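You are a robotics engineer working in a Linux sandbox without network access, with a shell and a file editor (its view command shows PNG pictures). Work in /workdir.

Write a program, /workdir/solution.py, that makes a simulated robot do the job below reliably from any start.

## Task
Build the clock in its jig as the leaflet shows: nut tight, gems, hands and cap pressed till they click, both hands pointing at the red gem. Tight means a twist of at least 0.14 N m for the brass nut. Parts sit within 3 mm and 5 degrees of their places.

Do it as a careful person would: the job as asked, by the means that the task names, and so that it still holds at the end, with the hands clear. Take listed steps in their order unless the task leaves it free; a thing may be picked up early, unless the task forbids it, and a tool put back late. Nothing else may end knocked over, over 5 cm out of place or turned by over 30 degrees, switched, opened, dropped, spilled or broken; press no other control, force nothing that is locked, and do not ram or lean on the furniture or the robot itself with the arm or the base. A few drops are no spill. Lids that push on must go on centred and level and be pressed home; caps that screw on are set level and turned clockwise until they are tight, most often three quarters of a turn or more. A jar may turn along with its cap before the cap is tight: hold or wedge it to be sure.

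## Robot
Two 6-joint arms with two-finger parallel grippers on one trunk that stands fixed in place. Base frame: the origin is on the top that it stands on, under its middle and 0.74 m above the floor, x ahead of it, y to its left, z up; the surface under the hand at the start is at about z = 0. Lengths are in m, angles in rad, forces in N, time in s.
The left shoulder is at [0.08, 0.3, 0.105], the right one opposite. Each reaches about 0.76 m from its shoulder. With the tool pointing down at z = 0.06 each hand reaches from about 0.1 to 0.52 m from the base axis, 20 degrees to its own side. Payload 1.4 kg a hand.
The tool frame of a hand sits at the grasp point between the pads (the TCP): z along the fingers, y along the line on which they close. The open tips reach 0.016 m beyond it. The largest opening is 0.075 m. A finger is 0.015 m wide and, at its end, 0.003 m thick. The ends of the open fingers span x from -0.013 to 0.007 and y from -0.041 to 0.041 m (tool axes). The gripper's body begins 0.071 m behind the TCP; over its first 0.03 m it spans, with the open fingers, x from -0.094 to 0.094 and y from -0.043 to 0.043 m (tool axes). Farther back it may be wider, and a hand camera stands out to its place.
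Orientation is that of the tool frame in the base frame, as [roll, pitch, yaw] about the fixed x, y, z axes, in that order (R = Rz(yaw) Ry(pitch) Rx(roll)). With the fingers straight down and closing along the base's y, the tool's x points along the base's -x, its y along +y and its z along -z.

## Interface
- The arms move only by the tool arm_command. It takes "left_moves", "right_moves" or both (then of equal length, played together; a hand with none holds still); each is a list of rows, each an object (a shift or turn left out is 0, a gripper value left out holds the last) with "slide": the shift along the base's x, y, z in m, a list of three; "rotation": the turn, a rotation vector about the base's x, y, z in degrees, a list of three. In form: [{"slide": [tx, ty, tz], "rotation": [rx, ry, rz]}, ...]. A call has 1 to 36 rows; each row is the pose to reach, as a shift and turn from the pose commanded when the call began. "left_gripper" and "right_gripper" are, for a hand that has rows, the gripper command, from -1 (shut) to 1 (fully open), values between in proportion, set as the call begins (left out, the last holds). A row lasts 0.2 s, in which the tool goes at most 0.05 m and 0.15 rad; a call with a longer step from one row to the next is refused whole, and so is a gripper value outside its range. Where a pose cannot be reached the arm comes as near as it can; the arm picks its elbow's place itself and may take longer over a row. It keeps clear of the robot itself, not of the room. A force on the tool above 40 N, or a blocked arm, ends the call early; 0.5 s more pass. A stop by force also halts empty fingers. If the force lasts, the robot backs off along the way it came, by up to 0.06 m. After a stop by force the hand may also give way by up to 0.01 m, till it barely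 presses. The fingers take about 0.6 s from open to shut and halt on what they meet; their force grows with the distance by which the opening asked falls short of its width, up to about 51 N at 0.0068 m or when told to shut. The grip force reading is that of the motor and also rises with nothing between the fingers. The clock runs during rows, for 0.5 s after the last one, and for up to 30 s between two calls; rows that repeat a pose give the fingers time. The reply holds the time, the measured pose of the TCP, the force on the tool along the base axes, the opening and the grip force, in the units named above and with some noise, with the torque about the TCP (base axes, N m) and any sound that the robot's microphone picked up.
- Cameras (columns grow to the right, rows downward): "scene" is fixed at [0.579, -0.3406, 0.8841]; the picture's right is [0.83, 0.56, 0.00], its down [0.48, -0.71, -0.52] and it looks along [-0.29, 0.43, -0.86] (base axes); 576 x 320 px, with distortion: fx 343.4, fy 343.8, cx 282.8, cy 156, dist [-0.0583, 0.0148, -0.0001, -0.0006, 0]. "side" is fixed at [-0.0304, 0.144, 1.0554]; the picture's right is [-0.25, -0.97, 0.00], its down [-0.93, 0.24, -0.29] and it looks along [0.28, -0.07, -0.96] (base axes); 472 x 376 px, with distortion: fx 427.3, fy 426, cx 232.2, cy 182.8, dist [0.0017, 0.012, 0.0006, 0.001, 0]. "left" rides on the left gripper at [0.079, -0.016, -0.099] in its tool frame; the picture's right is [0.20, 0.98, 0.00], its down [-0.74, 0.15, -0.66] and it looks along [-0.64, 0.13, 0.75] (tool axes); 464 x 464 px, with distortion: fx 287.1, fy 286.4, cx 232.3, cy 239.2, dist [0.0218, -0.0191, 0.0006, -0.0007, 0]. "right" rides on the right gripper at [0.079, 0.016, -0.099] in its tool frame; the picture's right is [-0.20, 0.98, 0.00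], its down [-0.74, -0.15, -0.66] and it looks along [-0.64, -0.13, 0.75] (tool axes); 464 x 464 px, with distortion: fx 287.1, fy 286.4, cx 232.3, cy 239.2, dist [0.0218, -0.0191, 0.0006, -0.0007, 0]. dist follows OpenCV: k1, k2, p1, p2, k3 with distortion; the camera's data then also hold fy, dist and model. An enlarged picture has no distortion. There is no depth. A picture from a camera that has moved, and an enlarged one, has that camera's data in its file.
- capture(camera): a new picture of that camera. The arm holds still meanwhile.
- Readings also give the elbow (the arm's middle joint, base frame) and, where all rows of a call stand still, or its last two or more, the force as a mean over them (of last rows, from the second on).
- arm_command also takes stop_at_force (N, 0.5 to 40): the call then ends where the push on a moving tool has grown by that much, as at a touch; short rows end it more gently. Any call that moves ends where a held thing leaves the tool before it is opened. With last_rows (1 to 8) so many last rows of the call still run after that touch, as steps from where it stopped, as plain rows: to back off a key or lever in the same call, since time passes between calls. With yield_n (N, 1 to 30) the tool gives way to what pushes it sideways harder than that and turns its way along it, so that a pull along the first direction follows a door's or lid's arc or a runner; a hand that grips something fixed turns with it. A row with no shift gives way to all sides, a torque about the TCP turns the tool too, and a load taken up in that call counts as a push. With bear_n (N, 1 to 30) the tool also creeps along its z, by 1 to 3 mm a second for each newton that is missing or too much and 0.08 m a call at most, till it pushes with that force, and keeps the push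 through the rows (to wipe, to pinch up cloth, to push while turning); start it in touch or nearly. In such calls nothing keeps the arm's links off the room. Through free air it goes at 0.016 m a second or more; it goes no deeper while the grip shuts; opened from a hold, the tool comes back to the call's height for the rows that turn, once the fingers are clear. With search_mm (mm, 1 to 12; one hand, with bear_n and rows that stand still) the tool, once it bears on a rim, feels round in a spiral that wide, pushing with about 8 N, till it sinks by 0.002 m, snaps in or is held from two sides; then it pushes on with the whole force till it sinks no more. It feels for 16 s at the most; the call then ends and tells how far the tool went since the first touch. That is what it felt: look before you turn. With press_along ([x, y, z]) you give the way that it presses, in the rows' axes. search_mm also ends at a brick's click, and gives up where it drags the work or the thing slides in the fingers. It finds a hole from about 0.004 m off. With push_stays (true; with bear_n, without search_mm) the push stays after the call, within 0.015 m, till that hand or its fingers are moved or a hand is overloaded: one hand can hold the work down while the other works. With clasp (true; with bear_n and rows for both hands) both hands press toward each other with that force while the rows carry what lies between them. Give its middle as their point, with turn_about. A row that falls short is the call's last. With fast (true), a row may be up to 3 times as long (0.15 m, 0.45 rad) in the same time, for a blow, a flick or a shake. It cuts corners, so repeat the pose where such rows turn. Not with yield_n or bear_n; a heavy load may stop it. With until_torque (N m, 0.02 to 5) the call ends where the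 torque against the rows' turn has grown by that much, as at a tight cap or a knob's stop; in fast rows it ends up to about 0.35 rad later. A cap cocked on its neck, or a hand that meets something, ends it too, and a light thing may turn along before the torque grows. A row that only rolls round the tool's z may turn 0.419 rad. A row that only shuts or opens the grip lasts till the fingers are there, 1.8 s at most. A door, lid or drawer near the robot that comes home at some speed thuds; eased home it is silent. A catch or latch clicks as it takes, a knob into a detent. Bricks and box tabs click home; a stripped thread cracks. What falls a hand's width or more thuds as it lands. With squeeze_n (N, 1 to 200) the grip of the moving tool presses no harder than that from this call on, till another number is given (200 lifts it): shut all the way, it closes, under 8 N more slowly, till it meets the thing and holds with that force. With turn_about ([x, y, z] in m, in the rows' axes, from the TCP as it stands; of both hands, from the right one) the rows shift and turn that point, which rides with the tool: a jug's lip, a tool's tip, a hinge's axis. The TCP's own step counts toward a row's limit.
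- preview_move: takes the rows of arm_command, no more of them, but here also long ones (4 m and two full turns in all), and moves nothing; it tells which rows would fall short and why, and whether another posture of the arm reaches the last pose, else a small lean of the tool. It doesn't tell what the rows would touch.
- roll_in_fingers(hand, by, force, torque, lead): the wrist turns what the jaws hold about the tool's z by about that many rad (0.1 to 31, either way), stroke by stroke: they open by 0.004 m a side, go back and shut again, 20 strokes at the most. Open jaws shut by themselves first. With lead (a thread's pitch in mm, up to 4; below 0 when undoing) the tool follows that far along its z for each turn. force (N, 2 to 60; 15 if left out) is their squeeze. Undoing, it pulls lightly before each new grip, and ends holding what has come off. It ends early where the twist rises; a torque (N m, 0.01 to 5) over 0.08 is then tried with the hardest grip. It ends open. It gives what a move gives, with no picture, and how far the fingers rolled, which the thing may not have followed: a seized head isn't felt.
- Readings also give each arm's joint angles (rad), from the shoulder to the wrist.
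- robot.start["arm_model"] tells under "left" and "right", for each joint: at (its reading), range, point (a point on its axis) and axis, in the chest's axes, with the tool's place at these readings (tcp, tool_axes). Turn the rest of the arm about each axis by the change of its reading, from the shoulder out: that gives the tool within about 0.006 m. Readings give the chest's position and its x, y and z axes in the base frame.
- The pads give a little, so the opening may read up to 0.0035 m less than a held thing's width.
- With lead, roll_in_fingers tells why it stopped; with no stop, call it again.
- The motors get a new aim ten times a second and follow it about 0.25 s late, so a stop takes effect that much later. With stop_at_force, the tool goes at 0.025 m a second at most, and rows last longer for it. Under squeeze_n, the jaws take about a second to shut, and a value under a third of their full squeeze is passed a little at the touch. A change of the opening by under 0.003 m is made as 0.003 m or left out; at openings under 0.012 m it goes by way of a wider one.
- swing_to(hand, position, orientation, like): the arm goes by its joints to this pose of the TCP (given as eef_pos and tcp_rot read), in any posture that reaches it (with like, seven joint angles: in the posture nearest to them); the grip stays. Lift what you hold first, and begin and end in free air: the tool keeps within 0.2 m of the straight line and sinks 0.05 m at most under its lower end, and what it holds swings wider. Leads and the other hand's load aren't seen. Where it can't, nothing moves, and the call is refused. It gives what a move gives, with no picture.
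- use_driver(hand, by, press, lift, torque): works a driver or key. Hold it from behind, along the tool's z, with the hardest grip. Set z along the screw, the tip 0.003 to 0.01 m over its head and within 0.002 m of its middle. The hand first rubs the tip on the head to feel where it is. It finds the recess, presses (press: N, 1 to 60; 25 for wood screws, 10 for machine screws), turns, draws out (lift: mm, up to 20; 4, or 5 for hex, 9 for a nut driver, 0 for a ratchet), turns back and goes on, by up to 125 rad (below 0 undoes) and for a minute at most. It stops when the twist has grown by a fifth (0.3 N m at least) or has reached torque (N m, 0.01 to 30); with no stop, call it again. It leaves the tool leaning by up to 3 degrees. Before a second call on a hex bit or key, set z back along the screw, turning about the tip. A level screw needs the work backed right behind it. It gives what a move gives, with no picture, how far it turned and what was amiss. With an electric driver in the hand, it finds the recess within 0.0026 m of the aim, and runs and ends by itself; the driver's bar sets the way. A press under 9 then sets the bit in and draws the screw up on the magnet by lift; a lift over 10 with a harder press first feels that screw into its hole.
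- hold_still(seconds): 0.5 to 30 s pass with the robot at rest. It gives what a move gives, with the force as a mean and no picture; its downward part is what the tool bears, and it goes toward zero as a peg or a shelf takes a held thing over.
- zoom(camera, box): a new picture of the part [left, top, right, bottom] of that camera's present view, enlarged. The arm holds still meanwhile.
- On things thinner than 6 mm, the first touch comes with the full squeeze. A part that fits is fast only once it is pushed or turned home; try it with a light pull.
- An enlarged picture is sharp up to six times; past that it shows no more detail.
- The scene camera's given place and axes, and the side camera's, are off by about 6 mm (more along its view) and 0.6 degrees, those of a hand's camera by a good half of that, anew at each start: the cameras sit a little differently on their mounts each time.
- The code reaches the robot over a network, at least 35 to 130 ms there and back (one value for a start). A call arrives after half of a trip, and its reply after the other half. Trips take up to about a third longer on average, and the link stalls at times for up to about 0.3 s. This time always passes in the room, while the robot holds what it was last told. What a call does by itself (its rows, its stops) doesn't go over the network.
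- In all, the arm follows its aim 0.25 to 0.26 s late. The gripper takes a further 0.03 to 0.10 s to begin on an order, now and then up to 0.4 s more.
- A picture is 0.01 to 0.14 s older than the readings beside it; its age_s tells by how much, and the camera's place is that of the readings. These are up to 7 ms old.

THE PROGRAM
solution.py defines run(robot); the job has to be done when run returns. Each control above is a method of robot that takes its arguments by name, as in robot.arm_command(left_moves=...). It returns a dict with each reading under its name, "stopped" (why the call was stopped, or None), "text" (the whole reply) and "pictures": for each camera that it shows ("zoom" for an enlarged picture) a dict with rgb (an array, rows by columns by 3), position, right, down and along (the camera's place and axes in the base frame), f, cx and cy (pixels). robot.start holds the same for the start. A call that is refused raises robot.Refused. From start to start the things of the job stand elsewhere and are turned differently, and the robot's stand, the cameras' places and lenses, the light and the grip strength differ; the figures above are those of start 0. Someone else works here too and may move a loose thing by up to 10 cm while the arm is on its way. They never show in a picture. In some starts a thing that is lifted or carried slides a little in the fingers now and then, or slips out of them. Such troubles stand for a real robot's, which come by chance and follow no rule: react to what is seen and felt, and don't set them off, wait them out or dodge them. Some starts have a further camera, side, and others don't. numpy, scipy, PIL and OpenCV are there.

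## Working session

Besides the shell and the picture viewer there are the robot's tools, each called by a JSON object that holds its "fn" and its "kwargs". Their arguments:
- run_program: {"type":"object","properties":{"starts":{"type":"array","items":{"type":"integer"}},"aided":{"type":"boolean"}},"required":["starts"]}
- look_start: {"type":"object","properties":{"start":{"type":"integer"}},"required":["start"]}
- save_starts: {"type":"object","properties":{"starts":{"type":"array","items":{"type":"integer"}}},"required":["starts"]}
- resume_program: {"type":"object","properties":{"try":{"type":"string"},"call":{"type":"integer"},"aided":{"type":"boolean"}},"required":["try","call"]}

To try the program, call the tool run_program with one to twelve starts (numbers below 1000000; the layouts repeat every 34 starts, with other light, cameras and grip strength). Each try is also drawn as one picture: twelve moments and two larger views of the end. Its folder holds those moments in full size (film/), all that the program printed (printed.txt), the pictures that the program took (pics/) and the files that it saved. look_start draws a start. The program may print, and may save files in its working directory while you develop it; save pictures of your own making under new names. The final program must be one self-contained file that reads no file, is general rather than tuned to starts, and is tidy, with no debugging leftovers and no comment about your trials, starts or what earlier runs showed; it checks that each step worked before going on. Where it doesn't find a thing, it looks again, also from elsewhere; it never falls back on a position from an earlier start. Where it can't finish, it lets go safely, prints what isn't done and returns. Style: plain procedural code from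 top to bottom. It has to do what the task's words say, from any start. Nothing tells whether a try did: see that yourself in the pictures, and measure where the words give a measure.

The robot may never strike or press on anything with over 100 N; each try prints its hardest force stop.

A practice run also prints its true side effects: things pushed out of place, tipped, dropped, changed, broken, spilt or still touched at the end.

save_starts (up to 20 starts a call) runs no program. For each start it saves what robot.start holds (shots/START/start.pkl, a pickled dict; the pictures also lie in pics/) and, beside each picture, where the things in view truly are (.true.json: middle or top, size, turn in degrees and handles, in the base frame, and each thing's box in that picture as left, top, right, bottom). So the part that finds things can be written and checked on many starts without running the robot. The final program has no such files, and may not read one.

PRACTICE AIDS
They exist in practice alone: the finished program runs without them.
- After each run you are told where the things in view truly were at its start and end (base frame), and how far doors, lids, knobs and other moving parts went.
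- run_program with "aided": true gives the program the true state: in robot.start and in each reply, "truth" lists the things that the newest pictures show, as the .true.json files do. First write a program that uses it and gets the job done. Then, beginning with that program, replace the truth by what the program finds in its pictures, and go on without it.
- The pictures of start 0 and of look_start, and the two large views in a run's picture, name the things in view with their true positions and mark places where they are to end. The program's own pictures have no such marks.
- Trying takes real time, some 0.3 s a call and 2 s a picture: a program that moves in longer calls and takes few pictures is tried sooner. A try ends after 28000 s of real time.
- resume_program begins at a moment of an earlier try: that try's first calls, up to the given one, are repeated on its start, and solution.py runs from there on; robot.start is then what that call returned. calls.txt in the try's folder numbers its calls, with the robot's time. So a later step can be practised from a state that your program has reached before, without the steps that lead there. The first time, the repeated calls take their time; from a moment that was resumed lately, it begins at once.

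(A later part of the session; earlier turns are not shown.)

```bash
cd /workdir && wc -l src/* && cat src/10_geometry* src/15_shapes* src/16_parts*
```

```text
    90 src/10_geometry.py
    40 src/15_shapes.py
    45 src/16_parts.py
   137 src/20_arm.py
   305 src/30_vision.py
    66 src/35_table.py
   127 src/37_moving.py
   110 src/40_survey.py
   174 src/45_small.py
    86 src/50_search.py
   137 src/60_plan.py
   215 src/70_handle.py
   265 src/72_install.py
   176 src/75_dial.py
    55 src/80_nut.py
    69 src/90_job.py
  2097 total
"""Builds the sunflower clock of the leaflet with two arms and the cameras on their hands."""
from types import SimpleNamespace as Record

import cv2
import numpy as np
from scipy.optimize import least_squares
from scipy.spatial import ConvexHull
from scipy.spatial.transform import Rotation

MM = 0.001
DEG = np.pi / 180
UP = np.array([0.0, 0.0, 1.0])
HANDS = ("left", "right")


class Trouble(Exception):
    """A step did not work."""


# ---------------------------------------------------------------- poses (4 x 4 matrices)

def unit(v):
    return v / np.maximum(np.linalg.norm(v, axis=-1, keepdims=True), 1e-12)


def wrap(angle):
    return (angle + np.pi) % (2 * np.pi) - np.pi


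def pose(rotation=None, position=(0, 0, 0)):
    T = np.eye(4)
    if rotation is not None:
        T[:3, :3] = rotation
    T[:3, 3] = position
    return T


def turn(vector):
    return cv2.Rodrigues(np.asarray(vector, float))[0]


def turn_of(rotation):
    return Rotation.from_matrix(rotation).as_rotvec()


def turn_onto(a, b):
    """The smallest rotation that takes direction a to direction b."""
    axis = np.cross(a, b)
    return turn(unit(axis) * np.arctan2(np.linalg.norm(axis), np.dot(a, b)))


def level(position, yaw=0.0):
    return pose(turn(UP * yaw), position)


def yaw_of(T):
    return np.arctan2(T[1, 0], T[0, 0])


def tilt_of(T):
    return np.arccos(np.clip(T[2, 2], -1, 1))


def inverse(T):
    return pose(T[:3, :3].T, -T[:3, :3].T @ T[:3, 3])


def placed(T, points):
    return np.asarray(points, float) @ T[:3, :3].T + T[:3, 3]


def shifted(T, shift):
    return pose(T[:3, :3], T[:3, 3] + shift)


def nudged(T, x):
    """T turned about its own origin by x[:3] and shifted by x[3:], in the outer axes."""
    return pose(turn(x[:3]) @ T[:3, :3], T[:3, 3] + x[3:6])


def difference(A, B):
    """The turn and shift that take B to A."""
    return np.r_[turn_of(A[:3, :3] @ B[:3, :3].T), A[:3, 3] - B[:3, 3]]


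def circle(radius, z=0.0, count=24):
    a = np.arange(count) * 2 * np.pi / count
    return np.c_[radius * np.cos(a), radius * np.sin(a), np.full(count, z)]




# ---------------------------------------------------------------- shapes: lists of convex solids and flat marks, in mm

def solid(colour, points):
    points = np.asarray(points, float) * MM
    planes = ConvexHull(points).equations
    return Record(colour=colour, points=points, planes=planes[np.unique(planes.round(5), axis=0, return_index=True)[1]])


def mark(colour, outline, z):
    """A flat patch that faces up. Its outline runs anticlockwise."""
    return Record(colour=colour, points=np.c_[np.asarray(outline)[:, :2], np.full(len(outline), z)] * MM, planes=None)


def lathe(colour, *rings, at=(0, 0)):
    return solid(colour, np.concatenate([circle(radius, z, 32) + [*at, 0] for radius, z in rings]))


def spot(colour, radius, z, at=(0, 0)):
    return mark(colour, circle(radius) + [*at, 0], z)


def oblong(x0, x1, y0, y1, corner=0.0):
    middles = ((x1 - corner, y1 - corner), (x0 + corner, y1 - corner), (x0 + corner, y0 + corner), (x1 - corner, y0 + corner))
    return np.array([(x + corner * np.cos(a), y + corner * np.sin(a)) for i, (x, y) in enumerate(middles)
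                     for a in (i + np.linspace(0, 1, 5 if corner else 1)) * np.pi / 2])


def prism(colour, outline, bottom, top):
    return solid(colour, [(x, y, z) for z in (bottom, top) for x, y in outline])


def mosaic(colour, inside, z, cell=2.8):
    """The patch of the dial's tiles whose middles pass the test inside(radius, angle)."""
    x, y = np.meshgrid(*2 * [(np.arange(68) - 33.5) * cell])
    tiles = np.kron(inside(np.hypot(x, y), np.arctan2(y, x)), np.ones((6, 6))).astype(np.uint8)
    outline = max(cv2.findContours(tiles, cv2.RETR_EXTERNAL, cv2.CHAIN_APPROX_SIMPLE)[0], key=len)[::-1, 0]
    return mark(colour, (np.round((outline + 0.5) / 6) - 34) * cell, z)


def gripper_shape(gap):
    """The two finger tips, the two finger roots and the body, in the tool frame."""
    def section(z, x0, x1, y0, y1):
        return [(x, gap / 2 / MM + y, z) for x in (x0, x1) for y in (y0, y1)]
    knee = section(-11.3, -28, 7, 0.65, 7.7)
    parts = (section(16, -6, 6.5, 0, 3) + knee, knee + section(-58, 7.5, 7.6, 3.9, 27) + section(-35, -53.6, -53, 3.4, 13) + section(-58, -53.6, -53, 3.4, 13))
    return [solid("black", np.array(part) * [1, side, 1]) for part in parts for side in (1, -1)] + [prism(None, oblong(-94, 8, -72, 72), -100, -56)]


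def gem_shape(colour):
    return [lathe("brass", (1.3, -4), (2.5, -2), (2.4, 0)), lathe("brass", (7.4, 0), (8, 0.6), (8, 8)),
            lathe(colour, (7.5, 8), (6.5, 10.7), (4, 13.2))]


def hand_shape(colour, bore, *half_blade):
    return [lathe(colour, (7, 0), (7, 8)), prism(colour, [*half_blade, *[(x, -y) for x, y in half_blade]], 1.3, 3.2), spot(None, bore, 8)]


BASE_TOP, TRAY_TOP, BOARD_TOP, PEDESTAL_TOP = np.array([40, 12, 8, 30]) * MM
GEM_RING, PEG_RADIUS, DIAL_RADIUS = np.array([76, 50, 95]) * MM
HALF_POCKET = [(24.5, 27.5), (8, 27.5), (8, 47.7), (-20, 47.7), (-20, 27.5), (-36.6, 27.5)]

SHAPES = {
    "base": [prism("pine", oblong(-94, 94, -94, 94), 4, 14), prism("oak", oblong(-75, 75, -75, 75, 12), 14, 39.3),
             mark(None, oblong(-75, 75, -75, 75, 12), 40), mark(None, HALF_POCKET + [(x, -y) for x, y in HALF_POCKET[::-1]], 39.5),
             lathe("brass", (2.2, 40), (2.2, 43), (1.2, 44.5), at=(50, 0)),
             *[prism(None, oblong(76, 91.6, -38, 38) @ turn(UP * k * np.pi / 2)[:2, :2], 14, 25) for k in range(4)]],
    "tray": [prism("pine", oblong(-60, 60, -80, 80, 4), 0, 12), *[spot(None, 2.8, 12, (x, y)) for x in (-40, 0, 40) for y in (-60, -20, 20, 60)]],
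    "board": [prism("pine", oblong(-56, 56, -111, 111), 0, 8)],
    "movement": [prism(None, oblong(-36, 24, -27, 27, 2.6), 0, 16), mark("label", oblong(-32.2, -20, -23.1, 23.1), 16.1),
                 lathe("brass", (4, 16), (4, 33), (3, 34)), lathe("steel", (2.5, 34), (2.5, 41.3), (1.8, 42)), lathe("steel", (1.25, 42), (1.25, 54.5))],
    "dial": [lathe(None, (95, 0), (95, 3.8)), mosaic("white", lambda r, a: r < 87.3, 4), mosaic("navy", lambda r, a: r < 64.4, 4),
             mosaic("yellow", lambda r, a: r < 47 + 10.5 * np.abs(np.sin(6 * a)) ** 1.5, 4),
             mosaic("orange", lambda r, a: r < 29.75 + 11.25 * np.abs(np.cos(6 * a)) ** 0.7, 4), mosaic("brown", lambda r, a: r < 19.4, 4)],
    "rubber washer": [lathe("rubber", (12, 0), (12, 4)), spot(None, 4.6, 4)],
    "steel washer": [lathe(None, (11, 0), (11, 1.8)), spot("steel", 11, 2), spot(None, 4.85, 2)],
    "nut": [lathe("brass", (10.3, 0), (10.9, 0.6), (10.9, 7.4), (10.3, 8)), spot(None, 4.85, 8)],
    "hour hand": hand_shape("black", 3.4, (6, 2.6), (27.7, 5.7), (42.5, 0.1)),
    "minute hand": hand_shape("pale", 1.3, (6, 2.6), (41, 4), (62.5, 0.1)),
    "cap": [lathe("brass", (6.5, 0), (6.5, 8)), lathe("purple", (5.85, 8), (4.95, 10.2), (3.15, 12))],
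    **{colour + " gem": gem_shape(colour) for colour in ("red", "blue", "green", "pink")},
    "gem": gem_shape(None),
    "pedestal": [lathe(None, (46, 0), (46, 30))],
}
```

```bash
cd /workdir && cat src/20_arm* src/37_moving*
```

```text
# ---------------------------------------------------------------- the arms

ARM_BASE = {"left": np.array([0.06, 0.3, 0.0]), "right": np.array([0.06, -0.3, 0.0])}
PARKED_ELBOW = {"left": np.array([0.06, 0.205]), "right": np.array([0.06, -0.205])}
SHOULDER_OUT, SHOULDER_UP = 0.02, 0.105
LINKS, FOREARM_RISE = np.array([0.2640, 0.2522, 0.0740]), 1.8110
WRIST_IN_TOOL = np.array([-0.044, 0.0, -0.1663])
FINGERS_DOWN = np.diag([-1.0, 1.0, -1.0])
JOINT_LOW = np.array([-2.5, -1.536, 0.035, -1.536, -1.536, -2.059])
JOINT_HIGH = np.array([2.5, 2.059, 3.054, 1.536, 1.536, 2.059])
FULL_GAP = 0.075

robot = None
reading = {}
read_pose = {}
arm_error = {hand: np.zeros(12) for hand in HANDS}  # of the six joints, then the turn and shift of the arm's foot
trim = {hand: 0.0 for hand in HANDS}  # how much higher the tool is than that says, where it stands now
opening = {hand: FULL_GAP for hand in HANDS}
sounds = []


def partner(hand):
    return HANDS[1 - HANDS.index(hand)]


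def forward(q):
    """The tool's pose from the arm's foot. q: bearing, shoulder, elbow, wrist pitch, swing, roll."""
    rises = np.array([np.pi / 2 - q[1], FOREARM_RISE - q[1] - q[2], np.pi / 2 - q[1] - q[2] - q[3]])
    out, up = SHOULDER_OUT + LINKS @ np.cos(rises), SHOULDER_UP + LINKS @ np.sin(rises)
    R = turn(UP * q[0]) @ turn([0, q[1] + q[2] + q[3] - np.pi, 0]) @ turn([q[4], 0, 0]) @ turn(UP * q[5]) @ FINGERS_DOWN
    return pose(R, [out * np.cos(q[0]), out * np.sin(q[0]), up] - R @ WRIST_IN_TOOL)


def backward(T):
    """The joint angles for a pose from the arm's foot, and the room left before the elbow is nearly straight."""
    upper, fore, link = LINKS
    wrist = placed(T, WRIST_IN_TOOL)
    bearing = np.arctan2(wrist[1], wrist[0])
    R = turn(-UP * bearing) @ T[:3, :3] @ FINGERS_DOWN
    pitch, swing, roll = np.arctan2(R[0, 2], R[2, 2]), -np.arcsin(np.clip(R[1, 2], -1, 1)), np.arctan2(R[1, 0], R[1, 1])
    out = np.hypot(wrist[0], wrist[1]) - SHOULDER_OUT + link * np.sin(pitch)
    up = wrist[2] - SHOULDER_UP + link * np.cos(pitch)
    span = np.hypot(out, up)
    at_shoulder = np.arccos(np.clip((upper ** 2 + span ** 2 - fore ** 2) / (2 * upper * span), -1, 1))
    at_wrist = np.arccos(np.clip((fore ** 2 + span ** 2 - upper ** 2) / (2 * fore * span), -1, 1))
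    shoulder = np.pi / 2 - np.arctan2(up, out) - at_shoulder
    elbow = FOREARM_RISE - np.pi / 2 + at_shoulder + at_wrist
    stretch = at_shoulder + at_wrist - 0.3 - 10 * max(span - upper - fore, 0)
    return np.array([bearing, shoulder, elbow, pitch + np.pi - shoulder - elbow, swing, roll]), stretch


def foot_of(hand, error):
    return nudged(pose(None, ARM_BASE[hand]), error[6:])


def pose_at(hand, q):
    """Where the tool truly is when the motors stand at q."""
    return shifted(foot_of(hand, arm_error[hand]) @ forward(q + arm_error[hand][:6]), trim[hand] * UP)


def joints_for(hand, T):
    """The motor angles that put the tool at T, and the room left to a limit, the arm's foot or the other arm (below 0: out of reach)."""
    q, stretch = backward(inverse(foot_of(hand, arm_error[hand])) @ shifted(T, -trim[hand] * UP))
    q -= arm_error[hand][:6]
    apart = np.linalg.norm(placed(T, WRIST_IN_TOOL - 0.05 * UP)[:2] - PARKED_ELBOW[partner(hand)]) - 0.165
    out = np.linalg.norm((T[:3, 3] - ARM_BASE[hand])[:2]) - 0.125
    return q, min(np.min(q - JOINT_LOW), np.min(JOINT_HIGH - q), stretch, 10 * apart, 10 * out)


def motor_angles(hand, read):
    return backward(shifted(read, -ARM_BASE[hand]))[0]


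def as_read(hand, T):
    return shifted(forward(joints_for(hand, T)[0]), ARM_BASE[hand])


def take_readings(reply):
    reading.update({key: value for key, value in reply.items() if key.startswith(HANDS)})
    for hand in HANDS:
        if hand + "_eef_pos" in reply:
            read_pose[hand] = pose(Rotation.from_euler("xyz", reply[hand + "_tcp_rot"]).as_matrix(), reply[hand + "_eef_pos"])


def tool(hand):
    return pose_at(hand, motor_angles(hand, read_pose[hand]))


def hand_turn(heading, lean=0.0, side=0.0):
    """Fingers down with the camera looking along heading, then leaned ahead and aside."""
    return turn(UP * heading) @ turn([side, 0, 0]) @ turn([0, -lean, 0]) @ FINGERS_DOWN


def call(control, **arguments):
    try:
        reply = getattr(robot, control)(**arguments)
    except robot.Refused as refusal:
        raise Trouble(f"{control} was refused: {refusal}")
    take_readings(reply)
    sounds.append(str(reply.get("heard")))
    return reply


def command(hand, steps, gap=None, **options):
    """One arm_command. Each step is a turn and a shift from the present pose."""
    rows = [{"rotation": (np.asarray(s[:3]) / DEG).tolist(), "slide": np.asarray(s[3:], float).tolist()} for s in steps]
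    if gap is not None:
        opening[hand] = gap
        options[hand + "_gripper"] = float(np.clip(2 * gap / FULL_GAP - 1, -1, 1))
    reply = call("arm_command", **{hand + "_moves": rows}, **options)
    if reply["stopped"] and not options.keys() & {"bear_n", "until_torque", "stop_at_force"}:
        raise Trouble(reply["stopped"])
    return reply


def between(A, B, stride, twist):
    """Poses on the straight way from A to B, A left out."""
    d = difference(B, A)
    count = int(np.ceil(max(np.linalg.norm(d[3:]) / stride, np.linalg.norm(d[:3]) / twist, 1)))
    return [nudged(A, d * (i + 1) / count) for i in range(count)]


def follow(hand, poses, stride=0.04, rest=2, **options):
    """Takes the tool through these true poses."""
    way = [read_pose[hand]]
    for T in poses:
        way += between(way[-1], as_read(hand, T), stride, 0.38 if options.get("fast") else 0.13)
    way += way[-1:] * rest
    for first in range(0, len(way) - 1, 36):
        reply = command(hand, [difference(T, way[first]) for T in way[first + 1:first + 37]], **options)
        if reply["stopped"]:
            break
    return reply




# ---------------------------------------------------------------- moving clear of things

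SHOULDER = np.eye(6)[1]
LIFTS = (0, 0.06, 0.12, 0.2, 0.3, 0.45)
lenses = {}


def corners_of(kind):
    return np.concatenate([piece.points for piece in SHAPES[kind]])


def gripper_points(gap):
    """Points on the finger ends and on the rest of the gripper, in the tool frame."""
    half = gap / 2 / MM
    ends = [(x, side * (half + y), z) for z, heel, thick in ((16, -6, 3), (9, -11.6, 4.2), (2, -17.3, 5.4), (-11.3, -28, 7.7))
            for x in np.linspace(heel, 6.5, 4) for y in (0, thick) for side in (1, -1)]
    rest = [(x, side * (half + y), z) for x, y, z in ((-53, 13, -35), (-23, 15, -35), (7, 17, -35), (7, 27, -58), (-23, 20, -58), (-53, 13, -58), (-94, 4, -62))
            for side in (1, -1)]
    rest += [(-96, y, -55) for y in (-43, -25, 0, 25, 43)]
    rest += [(x, side * y, z) for x, y in ((-94, 25), (-70, 43), (-44, 43), (-18, 43), (8, 43), (45, 20)) for side in (1, 0, -1) for z in (-71, -86, -101)]
    rest += [(x, y, z) for x in (78, 95, 112) for y in (-33, 0, 33) for z in (-98, -115, -132)]
    rest += [(x, y, z) for x in (-82, -63, -44, -25, -6) for y in (-40, 0, 40) for z in (-120, -140, -160, -180, -200)]
    return np.array(ends) * MM, np.array(rest) * MM


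def clearance(heights, points):
    return np.min(points[..., 2] - height_at(heights, points))


def room_around(among):
    return Record(fine=height_map(among, 1.5 * MM), wide=height_map(among, 10 * MM))


def fits(room, T, gap):
    ends, rest = gripper_points(gap)
    return clearance(room.fine, placed(T, ends)) > 0.3 * MM and clearance(room.wide, placed(T, rest)) > 4 * MM


def joint_way(hand, corners, step=0.09):
    way = []
    for a, b in zip(corners, corners[1:]):
        count = int(np.ceil(np.abs(b - a).max() / step))
        way += [pose_at(hand, a + (b - a) * (i + 1) / count) for i in range(count)]
        way += way[-1:]
    return way


def travel(hand, T, held=None):
    """Goes to T by the joints, lifted at the shoulder as far as it takes to pass over everything."""
    trim[hand] = 0.0
    first, last = joints_for(hand, tool(hand))[0], joints_for(hand, T)[0]
    points = np.concatenate(gripper_points(opening[hand]) + ((placed(held.inside, corners_of(held.thing.kind)),) if held else ()))
    heights = height_map([thing for thing in things if not held or thing is not held.thing], 15 * MM)
    best = (-np.inf, None)
    for up, down in sorted(((a, b) for a in LIFTS for b in LIFTS), key=sum):
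        corners = [first, first - up * SHOULDER, last - down * SHOULDER, last]
        clear = min(clearance(heights, placed(step, points)) for step in [pose_at(hand, corners[1])] + joint_way(hand, corners[1:3], 0.04))
        best = max(best, (clear, corners), key=lambda entry: entry[0])
        if clear > 15 * MM:
            break
    follow(hand, joint_way(hand, best[1]) or [T])
    if np.linalg.norm((tool(hand) - T)[:3, 3]) > 0.035:
        raise Trouble(f"the {hand} hand does not get to its aim")


def settle(hand, T, aside, height):
    """Takes up what the soft joints leave undone. Every move scatters a little, so it asks less with each try."""
    for moves in range(10):
        miss = difference(T, tool(hand))
        if np.linalg.norm(miss / [3 * DEG, 3 * DEG, 3 * DEG, aside, aside, height]) < 1.1 ** moves:
            return True
        if moves > 2 and np.linalg.norm(miss[3:]) > 12 * MM:
            raise Trouble(f"the {hand} hand does not get to its aim")
        follow(hand, [T], 0.01)
        if np.linalg.norm(reading[hand + "_contact_force"]) > 20:
            raise Trouble(f"something is in the way of the {hand} hand")
    return False


def rise(hand, height):
    """Goes straight up, as far as the arm can."""
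    while height > 0 and joints_for(hand, shifted(tool(hand), height * UP))[1] < -0.1:
        height -= 5 * MM
    follow(hand, [shifted(tool(hand), height * UP)], 0.012)


def park(hand):
    q = np.array([90 * DEG if hand == "left" else -90 * DEG, -0.45, 2.0, 1.35, 0, 0])
    if np.abs(joints_for(hand, tool(hand))[0] - q).max() > 0.2:
        travel(hand, pose_at(hand, q))


def bearing_of(hand, point):
    return np.arctan2(*(point - ARM_BASE[hand])[1::-1])


def viewpoint(hand, point, room, distance=0.22, aside=0.0):
    """A tool pose from which the hand's camera sees the point clear of the fingers, or None."""
    poses = []
    for lean in np.arange(-10, 61, 10) * DEG:
        for heading in np.arange(-100, 101, 20) * DEG:
            for away in np.array([1, 0.85, 1.2, 1.4]) * distance:
                R = hand_turn(bearing_of(hand, point) + heading, lean)
                T = pose(R, point - R @ placed(mount(hand), away * unit(np.array([0, -0.4, 1]))))
                poses.append((abs(heading - aside) + 1.5 * abs(lean) + 2 * abs(away / distance - 1), T))
    for _, T in sorted(poses, key=lambda entry: entry[0]):
        if joints_for(hand, T)[1] > 0.06 and fits(room, shifted(T, -0.02 * UP), FULL_GAP):
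            return T
    return None


def take(hand, box=None):
    picture = call("capture", camera=hand)["pictures"][hand] if box is None else call("zoom", camera=hand, box=box)["pictures"]["zoom"]
    read_pose[hand] = camera_pose(picture) @ inverse(mount_given[hand])
    return view_of(hand, picture)


def close_up(hand, point, radius):
    """An enlarged picture of what lies within radius of the point."""
    lens, size = lenses[hand], lenses[hand].size
    lens.T = tool(hand) @ mount(hand)
    lens.eye = lens.T[:3, 3]
    half = int(np.clip(radius / pixel_size(lens, point), size.min() / 12, size.min() / 2))
    middle = np.clip(project(lens, point), half, size - half).astype(int)
    return take(hand, [int(edge) for edge in (*(middle - half), *(middle + half))])
```

```bash
cd /workdir && cat src/30_vision* src/35_table* 
```

```text
# ---------------------------------------------------------------- pictures

# Hue and its spread in degrees; saturation where it starts, is full, and ends; brightness from and to (the table's is 1).
COLOURS = {
    "red": (358, 13, 0.40, 0.65, 2, 0.2, 9), "pink": (340, 15, 0.12, 0.32, 0.7, 0.45, 9),
    "blue": (222, 18, 0.20, 0.50, 2, 0.15, 9), "green": (135, 30, 0.15, 0.45, 2, 0.1, 9),
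    "purple": (282, 26, 0.15, 0.42, 2, 0.15, 9), "label": (108, 16, 0.30, 0.55, 2, 0.35, 9),
    "rubber": (5, 11, 0.45, 0.70, 2, 0.3, 9), "brass": (40, 14, 0.22, 0.82, 2, 0.15, 9),
    "steel": (0, 999, -1, 0, 0.27, 0.3, 9), "black": (0, 999, -1, 0, 0.4, 0, 0.55), "white": (0, 999, -1, 0, 0.22, 0.85, 9),
    "pine": (35, 10, 0.18, 0.32, 0.55, 0.4, 9), "oak": (29, 8, 0.40, 0.56, 0.78, 0.25, 9),
    "navy": (228, 25, 0.15, 0.40, 2, 0.1, 1.3), "yellow": (56, 14, 0.22, 0.50, 2, 0.4, 9),
    "orange": (29, 13, 0.30, 0.58, 2, 0.6, 9), "brown": (20, 13, 0.30, 0.55, 2, 0.1, 1.0),
}

mount_given = {}
mount_error = {hand: np.zeros(6) for hand in HANDS}
table_colour = {}


def camera_pose(picture):
    axes = np.array([picture["right"], picture["down"], picture["along"]], float).T
    return pose(Rotation.from_matrix(axes).as_matrix(), picture["position"])


def mount(hand):
    return nudged(np.eye(4), mount_error[hand]) @ mount_given[hand]


def view_of(camera, picture):
    view = Record(camera=camera, raw=picture["rgb"].astype(np.float32), given=camera_pose(picture),
                  K=np.array([[picture["f"], 0, picture["cx"]], [0, picture.get("fy", picture["f"]), picture["cy"]], [0, 0, 1]]),
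                  dist=np.array(picture.get("dist", np.zeros(5)), float), gap=reading.get(camera + "_finger_gap"))
    return refreshed(view)


def refreshed(view):
    """Applies what is known by now of the arm, the camera's mount and its colour cast."""
    view.rgb = view.raw / table_colour.get(view.camera, np.float32(130))
    view.T, view.gripper = view.given, []
    if view.camera in HANDS:
        view.q = motor_angles(view.camera, view.given @ inverse(mount_given[view.camera]))
        view.tool = pose_at(view.camera, view.q)
        view.T = view.tool @ mount(view.camera)
        view.gripper = gripper_shape(view.gap)
    view.eye = view.T[:3, 3]
    return view


def project(view, points):
    local = (np.asarray(points, float) - view.eye) @ view.T[:3, :3]
    flat = local[..., :2] / np.maximum(local[..., 2:], 1e-3)
    x, y = flat[..., 0], flat[..., 1]
    k1, k2, p1, p2 = view.dist[:4]
    r2 = np.minimum(x * x + y * y, 2.0)
    grow = 1 + k1 * r2 + k2 * r2 * r2
    bent = np.stack([x * grow + 2 * p1 * x * y + p2 * (r2 + 2 * x * x), y * grow + 2 * p2 * x * y + p1 * (r2 + 2 * y * y)], -1)
    return bent * view.K.diagonal()[:2] + view.K[:2, 2]


def on_plane(view, pixels, z):
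    flat = cv2.undistortPoints(np.asarray(pixels, float).reshape(-1, 1, 2), view.K, view.dist).reshape(-1, 2)
    rays = np.c_[flat, np.ones(len(flat))] @ view.T[:3, :3].T
    return view.eye + rays * ((z - view.eye[2]) / np.minimum(rays[:, 2:], -1e-3))


def pixel_size(view, point):
    return max((point - view.eye) @ view.T[:3, 2], 0.02) / view.K[0, 0]


def sample(view, pixels):
    pixels = pixels.astype(np.float32)
    return cv2.remap(view.rgb, pixels[..., 0], pixels[..., 1], cv2.INTER_LINEAR, borderMode=cv2.BORDER_REPLICATE)


def standing_out(tone, window):
    """From 0 to 1: how far each pixel rises over its surroundings in the window."""
    tone = tone.astype(np.float32)
    return np.clip((tone - cv2.morphologyEx(tone, cv2.MORPH_OPEN, np.ones(window, np.uint8)) - 0.08) / 0.25, 0, 1)


def likeness(rgb, colour, window=(1, 99)):
    """From 0 to 1: how well each pixel has this colour. Pale and black also have to stand out within the window."""
    if colour == "pale":
        return standing_out(np.log(rgb.min(-1) + 0.05), window)
    hue, spread, faint, full, vivid, dark, bright = COLOURS[colour]
    h, s, v = np.moveaxis(cv2.cvtColor(np.ascontiguousarray(rgb, np.float32), cv2.COLOR_RGB2HSV), -1, 0)
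    v = np.log(np.maximum(v, 0.01))
    margins = [(spread - np.abs((h - hue + 180) % 360 - 180)) / 6, (s - faint) / (full - faint) - 0.5, (vivid - s) / 0.12,
               (v - float(np.log(dark + 0.002))) / 0.5, (float(np.log(bright)) - v) / 0.5]
    return np.clip(np.min(margins, axis=0) + 0.5, 0, 1) * (standing_out(-v, window) if colour == "black" else 1)


def contrast(rgb, colour):
    """From 0 to 1: how much paler, or else darker, each pixel is than those right round it. Soft shadows don't count."""
    tone = np.log(rgb.min(-1) + 0.05) if colour == "pale" else -np.log(rgb.max(-1) + 0.05)
    return np.clip(0.5 + (tone - cv2.GaussianBlur(tone, (0, 0), 4)) / 0.15, 0, 1)


def blocked(eye, points, solids, margin=0.0, reach=1.0):
    """Which of the lines of sight from the eye to the points meet one of the solids."""
    hit = np.zeros(len(points), bool)
    for piece in solids:
        if piece.planes is not None:
            rate = (points - eye) @ piece.planes[:, :3].T + 1e-15
            crossing = (margin - piece.planes[:, 3] - piece.planes[:, :3] @ eye) / rate
            hit |= np.where(rate < 0, crossing, 0).max(1) < np.minimum(np.where(rate > 0, crossing, 9).min(1), reach)
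    return hit


def in_sight(view, points, margin=0.7 * MM):
    pixels = project(view, points)
    seen = np.all((pixels > 2) & (pixels < np.array(view.rgb.shape[1::-1]) - 3), axis=1)
    if view.gripper:
        back = inverse(view.tool)
        seen[seen] = ~blocked(placed(back, view.eye), placed(back, points[seen]), view.gripper, margin)
    return seen


# ---------------------------------------------------------------- fitting a shape to a picture

def outline_of(view, shape, T, count=300):
    """Points on the edges of the shape that face the camera, with their outward normals in the picture and colours."""
    eye = placed(inverse(T), view.eye)
    loops = []
    for piece in shape:
        corners = piece.points
        if piece.planes is not None:
            corners = corners[cv2.convexHull(project(view, placed(T, corners)).astype(np.float32), clockwise=True, returnPoints=False)[:, 0]]
        elif eye[2] < corners[0, 2]:
            continue
        corners = np.r_[corners, corners[:1]]
        loops.append((piece, corners, np.r_[0, np.cumsum(np.linalg.norm(np.diff(corners, axis=0), axis=1))]))
    spacing = max(sum(way[-1] for _, _, way in loops) / count, 1.5 * pixel_size(view, T[:3, 3]))
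    points, normals, colours = [], [], []
    for piece, corners, way in loops:
        at = np.arange(min(spacing, way[-1]) / 2, way[-1], spacing)
        here, ahead = (np.stack([np.interp(s, way, c) for c in corners.T], 1) for s in (at, at + 0.01 * MM))
        others = [other for other in shape if other is not piece]
        free = ~blocked(eye, here, others, -0.1 * MM)
        if piece.colour:
            free &= ~blocked(eye, here, [other for other in others if other.colour == piece.colour and piece.planes is not None], 0.1 * MM, 9)
        along = unit(project(view, placed(T, ahead[free])) - project(view, placed(T, here[free])))
        points.append(placed(T, here[free]))
        normals.append(along[:, ::-1] * [-1, 1])
        colours += [piece.colour or ""] * free.sum()
    return np.concatenate(points), np.concatenate(normals), np.array(colours)


def grid(reach, step):
    """Shifts within reach along each axis."""
    axes = [np.arange(-np.floor(r / step + 0.01), np.floor(r / step + 0.01) + 1) * step for r in reach]
    return np.stack(np.meshgrid(*axes), -1).reshape(-1, 3)


def open_pixels(view):
    """1 where the picture shows something other than the gripper."""
    mask = np.ones(view.rgb.shape[:2], np.uint8)
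    for piece in view.gripper:
        cv2.fillConvexPoly(mask, cv2.convexHull(project(view, placed(view.tool, piece.points)).round().astype(np.int32)), 0)
    return cv2.erode(mask, np.ones((5, 5), np.uint8))


def match(view, shape, starts, shifts, step, count=120, rate=likeness):
    """Tries each start with each shift. For each start: how well the colours fill the outline, and the best pose."""
    width = max(0.7 * step / pixel_size(view, starts[0][:3, 3]), 1.0)
    visible = open_pixels(view).astype(np.float32)
    maps = {colour: cv2.GaussianBlur(rate(view.rgb, colour), (0, 0), 0.5 * width) for colour in {piece.colour for piece in shape} - {None}}
    found = []
    for T in starts:
        points, normals, colours = outline_of(view, shape, T, count)
        total, seen = 0.0, 0.0
        for colour in set(colours) - {""}:
            pixels = project(view, points[colours == colour] + shifts[:, None]).astype(np.float32)
            across = (normals[colours == colour] * width).astype(np.float32)
            inner, outer, shown = (cv2.remap(image, at, None, cv2.INTER_LINEAR) for image, at in
                                   ((maps[colour], pixels - across), (maps[colour], pixels + across), (visible, pixels)))
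            total, seen = total + np.sum((inner - outer) * shown, axis=1), seen + shown.sum(1)
        score = total / np.maximum(seen, 0.6 * np.sum(colours != ""))
        found.append((score.max(), shifted(T, shifts[score.argmax()])))
    return sorted(found, key=lambda entry: -entry[0])


def seek_edges(view, pixels, normals, colours, reach):
    """How far along each normal the picture's edge lies, within reach, and from 0 to 1 how clear it is."""
    step = max(reach / 8, 0.5)
    half, side = max(int(round(0.9 / step)), 1), 6
    offsets = np.arange(-int(reach / step) - 1 - side, int(reach / step) + 2 + side) * step
    lines = pixels[:, None] + normals[:, None] * offsets[:, None]
    rgb = np.mean([sample(view, lines + k * step * normals[:, None, ::-1] * [-1, 1]) for k in (-1, 0, 1)], axis=0)
    tone = np.log(rgb + 0.12)
    tone -= 0.6 * tone.mean(-1, keepdims=True)
    score = np.linalg.norm(np.roll(tone, half, 1) - np.roll(tone, -half, 1), axis=-1)[:, side:-side]
    weight = np.full(score.shape, 0.7)
    for colour in set(colours) - {""}:
        like = likeness(rgb[colours == colour], colour)
        fall = np.mean([np.roll(like, k, 1) - np.roll(like, -k, 1) for k in range(half, side + 1)], axis=0)[:, side:-side]
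        weight[colours == colour] = np.clip(0.15 + 1.7 * fall, 0.02, 1)
    offsets, rows = offsets[side:-side], np.arange(len(score))
    peaks = (score[:, 1:-1] >= score[:, :-2]) & (score[:, 1:-1] >= score[:, 2:])
    strength = (score / (score + 0.08) * weight)[:, 1:-1] * peaks
    best = np.argmax(strength * np.exp(-0.7 * (offsets[1:-1] / reach) ** 2), axis=1)
    before, peak, after = (score[rows, best + i] for i in range(3))
    fraction = np.clip(0.5 * (after - before) / (2 * peak - before - after + 1e-9), -0.5, 0.5)
    return offsets[best + 1] + fraction * step, np.clip(1.6 * strength[rows, best], 0, 1)


def fit(views, shape, start, slack, reach, axes=np.eye(3), count=300, expected=None, size_doubt=0.0):
    """Moves the shape from start till its edges lie on those in the views.

    slack: how far (rad and m, about and along the axes) it may lie from the expected pose, or else from start.
    reach: how far edges are sought at first. The result's quality runs from 0 to 1.
    """
    prior = np.eye(8)  # the last two unknowns are how much blur swells all outlines, and how much larger the thing looks than it is
    prior[:6, :6] = np.kron(np.eye(2), axes.T) / np.asarray(slack)[:, None]
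    T = start
    for scale in (1, 1, 0.6, 0.4, 0.25, 0.15, 0.1, 0.1):
        rows, misses, weights, spans = [], [], [], []
        for view in views:
            points, normals, colours = outline_of(view, shape, T, count)
            seen = in_sight(view, points)
            if seen.sum() < 8:
                continue
            points, normals, colours = points[seen], normals[seen], colours[seen]
            pixels = project(view, points)
            size = pixel_size(view, T[:3, 3])
            span = max(scale * reach / size, 1.5, 0.6 * MM / size)
            miss, clear = seek_edges(view, pixels, normals, colours, span)
            slope = np.stack([np.sum((project(view, points + 1e-5 * e) - pixels) * normals, 1) for e in np.eye(3)], 1) / 1e-5
            noise = max(0.7, 0.12 * MM / size)
            arms = points - T[:3, 3]
            swell = np.full(len(slope), max(0.2, 0.1 * MM / size))
            rows.append(np.c_[np.cross(arms, slope), slope, swell, size_doubt * np.sum(arms * slope, axis=1)] / noise)
            misses.append(miss / noise)
            weights.append(clear)
            spans.append(np.full(len(miss), span / noise))
        if not rows:
            return Record(T=start, quality=0.0, knowledge=np.zeros((6, 6)))
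        rows, misses, weights, spans = (np.concatenate(part) for part in (rows, misses, weights, spans))
        move, pull = np.zeros(8), prior.T @ prior @ np.r_[difference(start if expected is None else expected, T), 0, 0]
        for _ in range(4):
            trust = weights / (1 + ((misses - rows @ move) / (0.35 * spans)) ** 2)
            knowledge = rows.T @ (rows * trust[:, None])
            move = np.linalg.solve(knowledge + prior.T @ prior, rows.T @ (trust * misses) + pull)
        T = nudged(T, move)
    return Record(T=T, quality=float(np.mean(trust)), knowledge=knowledge[:6, :6])


# ---------------------------------------------------------------- calibration

fixes = []


def find_fingers(views):
    """Sets the camera's place on its hand by where the finger tips show."""
    shifts = []
    for view in views:
        tips, T, bare = view.gripper[:2], view.tool, Record(**{**vars(view), "gripper": []})
        start = match(bare, tips, [T], grid([0.010, 0.010, 0.020], 2 * MM) @ view.T[:3, :3].T, 2 * MM)[0][1]
        found = fit([bare], tips, start, [1e-4] * 3 + [0.01] * 3, 2.5 * MM)
        if found.quality > 0.45:
            shifts.append((inverse(found.T) @ T)[:3, 3])
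    if not shifts:
        raise Trouble(f"the {views[0].camera} camera does not show the fingers")
    mount_error[views[0].camera][3:] += np.median(shifts, axis=0)


def add_fix(view, thing, found):
    """Keeps where a view showed a thing that lies level at a known height."""
    spread = [0.2 * DEG] * 3 + [1 * MM + 0.003 * np.linalg.norm(found.T[:3, 3] - view.eye)] * 3
    covariance = 6 * np.linalg.inv(found.knowledge + np.eye(6)) + np.diag(spread) ** 2
    fixes.append(Record(hand=view.camera, q=view.q, thing=thing,
                        seen=inverse(view.T) @ found.T, weight=np.linalg.inv(np.linalg.cholesky(covariance))))


def calibrate():
    """Finds the errors of the arms and the tilts of their cameras with which all fixes agree, and where the things then lie."""
    seen = list({id(fix.thing): fix.thing for fix in fixes}.values())
    index = {id(thing): 30 + 3 * i for i, thing in enumerate(seen)}
    likely = np.tile(np.r_[[2.5 * DEG] * 6, [0.8 * DEG] * 2, 0.1 * DEG, [4 * MM] * 3, [0.3 * DEG] * 3], 2)

    def place(x, thing):
        i = index[id(thing)]
        return level([x[i], x[i + 1], thing.T[2, 3]], x[i + 2])

    def misses(x):
        errors = {hand: x[15 * i:15 * i + 15] for i, hand in enumerate(HANDS)}
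        feet = {hand: foot_of(hand, errors[hand][:12]) for hand in HANDS}
        mounts = {hand: pose(turn(errors[hand][12:]), mount_error[hand][3:]) @ mount_given[hand] for hand in HANDS}
        shown = np.array([feet[fix.hand] @ forward(fix.q + errors[fix.hand][:6]) @ mounts[fix.hand] @ fix.seen for fix in fixes])
        meant = np.array([place(x, fix.thing) for fix in fixes])
        apart = np.c_[turn_of(shown[:, :3, :3] @ meant[:, :3, :3].transpose(0, 2, 1)), (shown - meant)[:, :3, 3]]
        return np.concatenate([x[:30] / likely] + [fix.weight @ d for fix, d in zip(fixes, apart)])

    if not fixes:
        return
    x = np.concatenate([np.r_[arm_error[hand], mount_error[hand][:3]] for hand in HANDS] + [[*thing.T[:2, 3], yaw_of(thing.T)] for thing in seen])
    for loss in ("soft_l1", "cauchy"):
        x = least_squares(misses, x, loss=loss, f_scale=2.0, x_scale=0.01, max_nfev=15, ftol=1e-4).x
    for i, hand in enumerate(HANDS):
        arm_error[hand], mount_error[hand][:3] = x[15 * i:15 * i + 12], x[15 * i + 12:15 * i + 15]
    for thing in seen:
        thing.T = place(x, thing)
    return misses(x)[30:].reshape(-1, 6)


# ---------------------------------------------------------------- what lies on the table, as a map of heights

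MAP_CORNER, MAP_CELLS = np.array([-0.2, -0.9]), (1100, 1800)
POSTS = [(-32, 81), (-32, 31), (-32, -19), (-32, -69), (28, 86), (28, -14)]
ROBOT_FEET = [lathe(None, (52, 0), (52, 30)), lathe(None, (35, 0), (35, 400)),
              *[piece for y in (300, -300) for piece in (prism(None, oblong(20, 100, y - 102, y + 102), 0, 5), lathe(None, (48, 0), (48, 200), at=(60, y)))]]
# What stands with a thing without being part of its shape. The leaflet leans behind the jig, the lantern kit stands to its right.
AROUND = {
    "base": [prism(None, oblong(-14, 14, -116, 116), 0, 8),
             *[prism(None, oblong(185 + 0.3 * z, 400, -190, 290), 0, z + 20) for z in range(0, 300, 20)],
             prism(None, oblong(-80, 400, -900, -437), 0, 18), prism(None, oblong(-70, 400, -900, -451), 0, 135), prism(None, oblong(110, 400, -900, -451), 0, 175)],
    "board": [lathe(None, (6, 8), (6, 18), at=at) for at in POSTS],
}

things = []


def all_of(kind):
    return [thing for thing in things if thing.kind == kind]


def loose(*kinds):
    return [thing for thing in things if thing.kind in kinds and not thing.fixed]


def all_but(thing):
    return [rest for rest in things if rest is not thing]


def the(kind):
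    if not all_of(kind):
        raise Trouble(f"the {kind} was not found")
    return all_of(kind)[0]


def note(kind, T):
    things.append(Record(kind=kind, T=T, fixed=False, tried=[], laid=0))
    return things[-1]


def forget(thing):
    things[:] = all_but(thing)


def cells(points):
    return np.clip(np.round((np.asarray(points)[..., :2] - MAP_CORNER) / MM), 0, np.array(MAP_CELLS) - 1).astype(np.int32)


def height_map(among, widen=0.0):
    """The greatest height over each square mm, with every outline widened."""
    bodies = [piece.points for piece in ROBOT_FEET] + [
        placed(thing.T, piece.points) for thing in among for piece in SHAPES[thing.kind] + AROUND.get(thing.kind, []) if piece.planes is not None]
    heights = np.zeros(MAP_CELLS, np.float32)
    for points in sorted(bodies, key=lambda points: points[:, 2].max()):
        outline = cv2.convexHull(cells(points)[:, ::-1].copy())
        cv2.fillConvexPoly(heights, outline, points[:, 2].max())
        if widen:
            cv2.polylines(heights, [outline], True, points[:, 2].max(), int(2 * widen / MM))
    return heights


def height_at(heights, points):
    at = cells(points)
    return heights[at[..., 0], at[..., 1]]
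```

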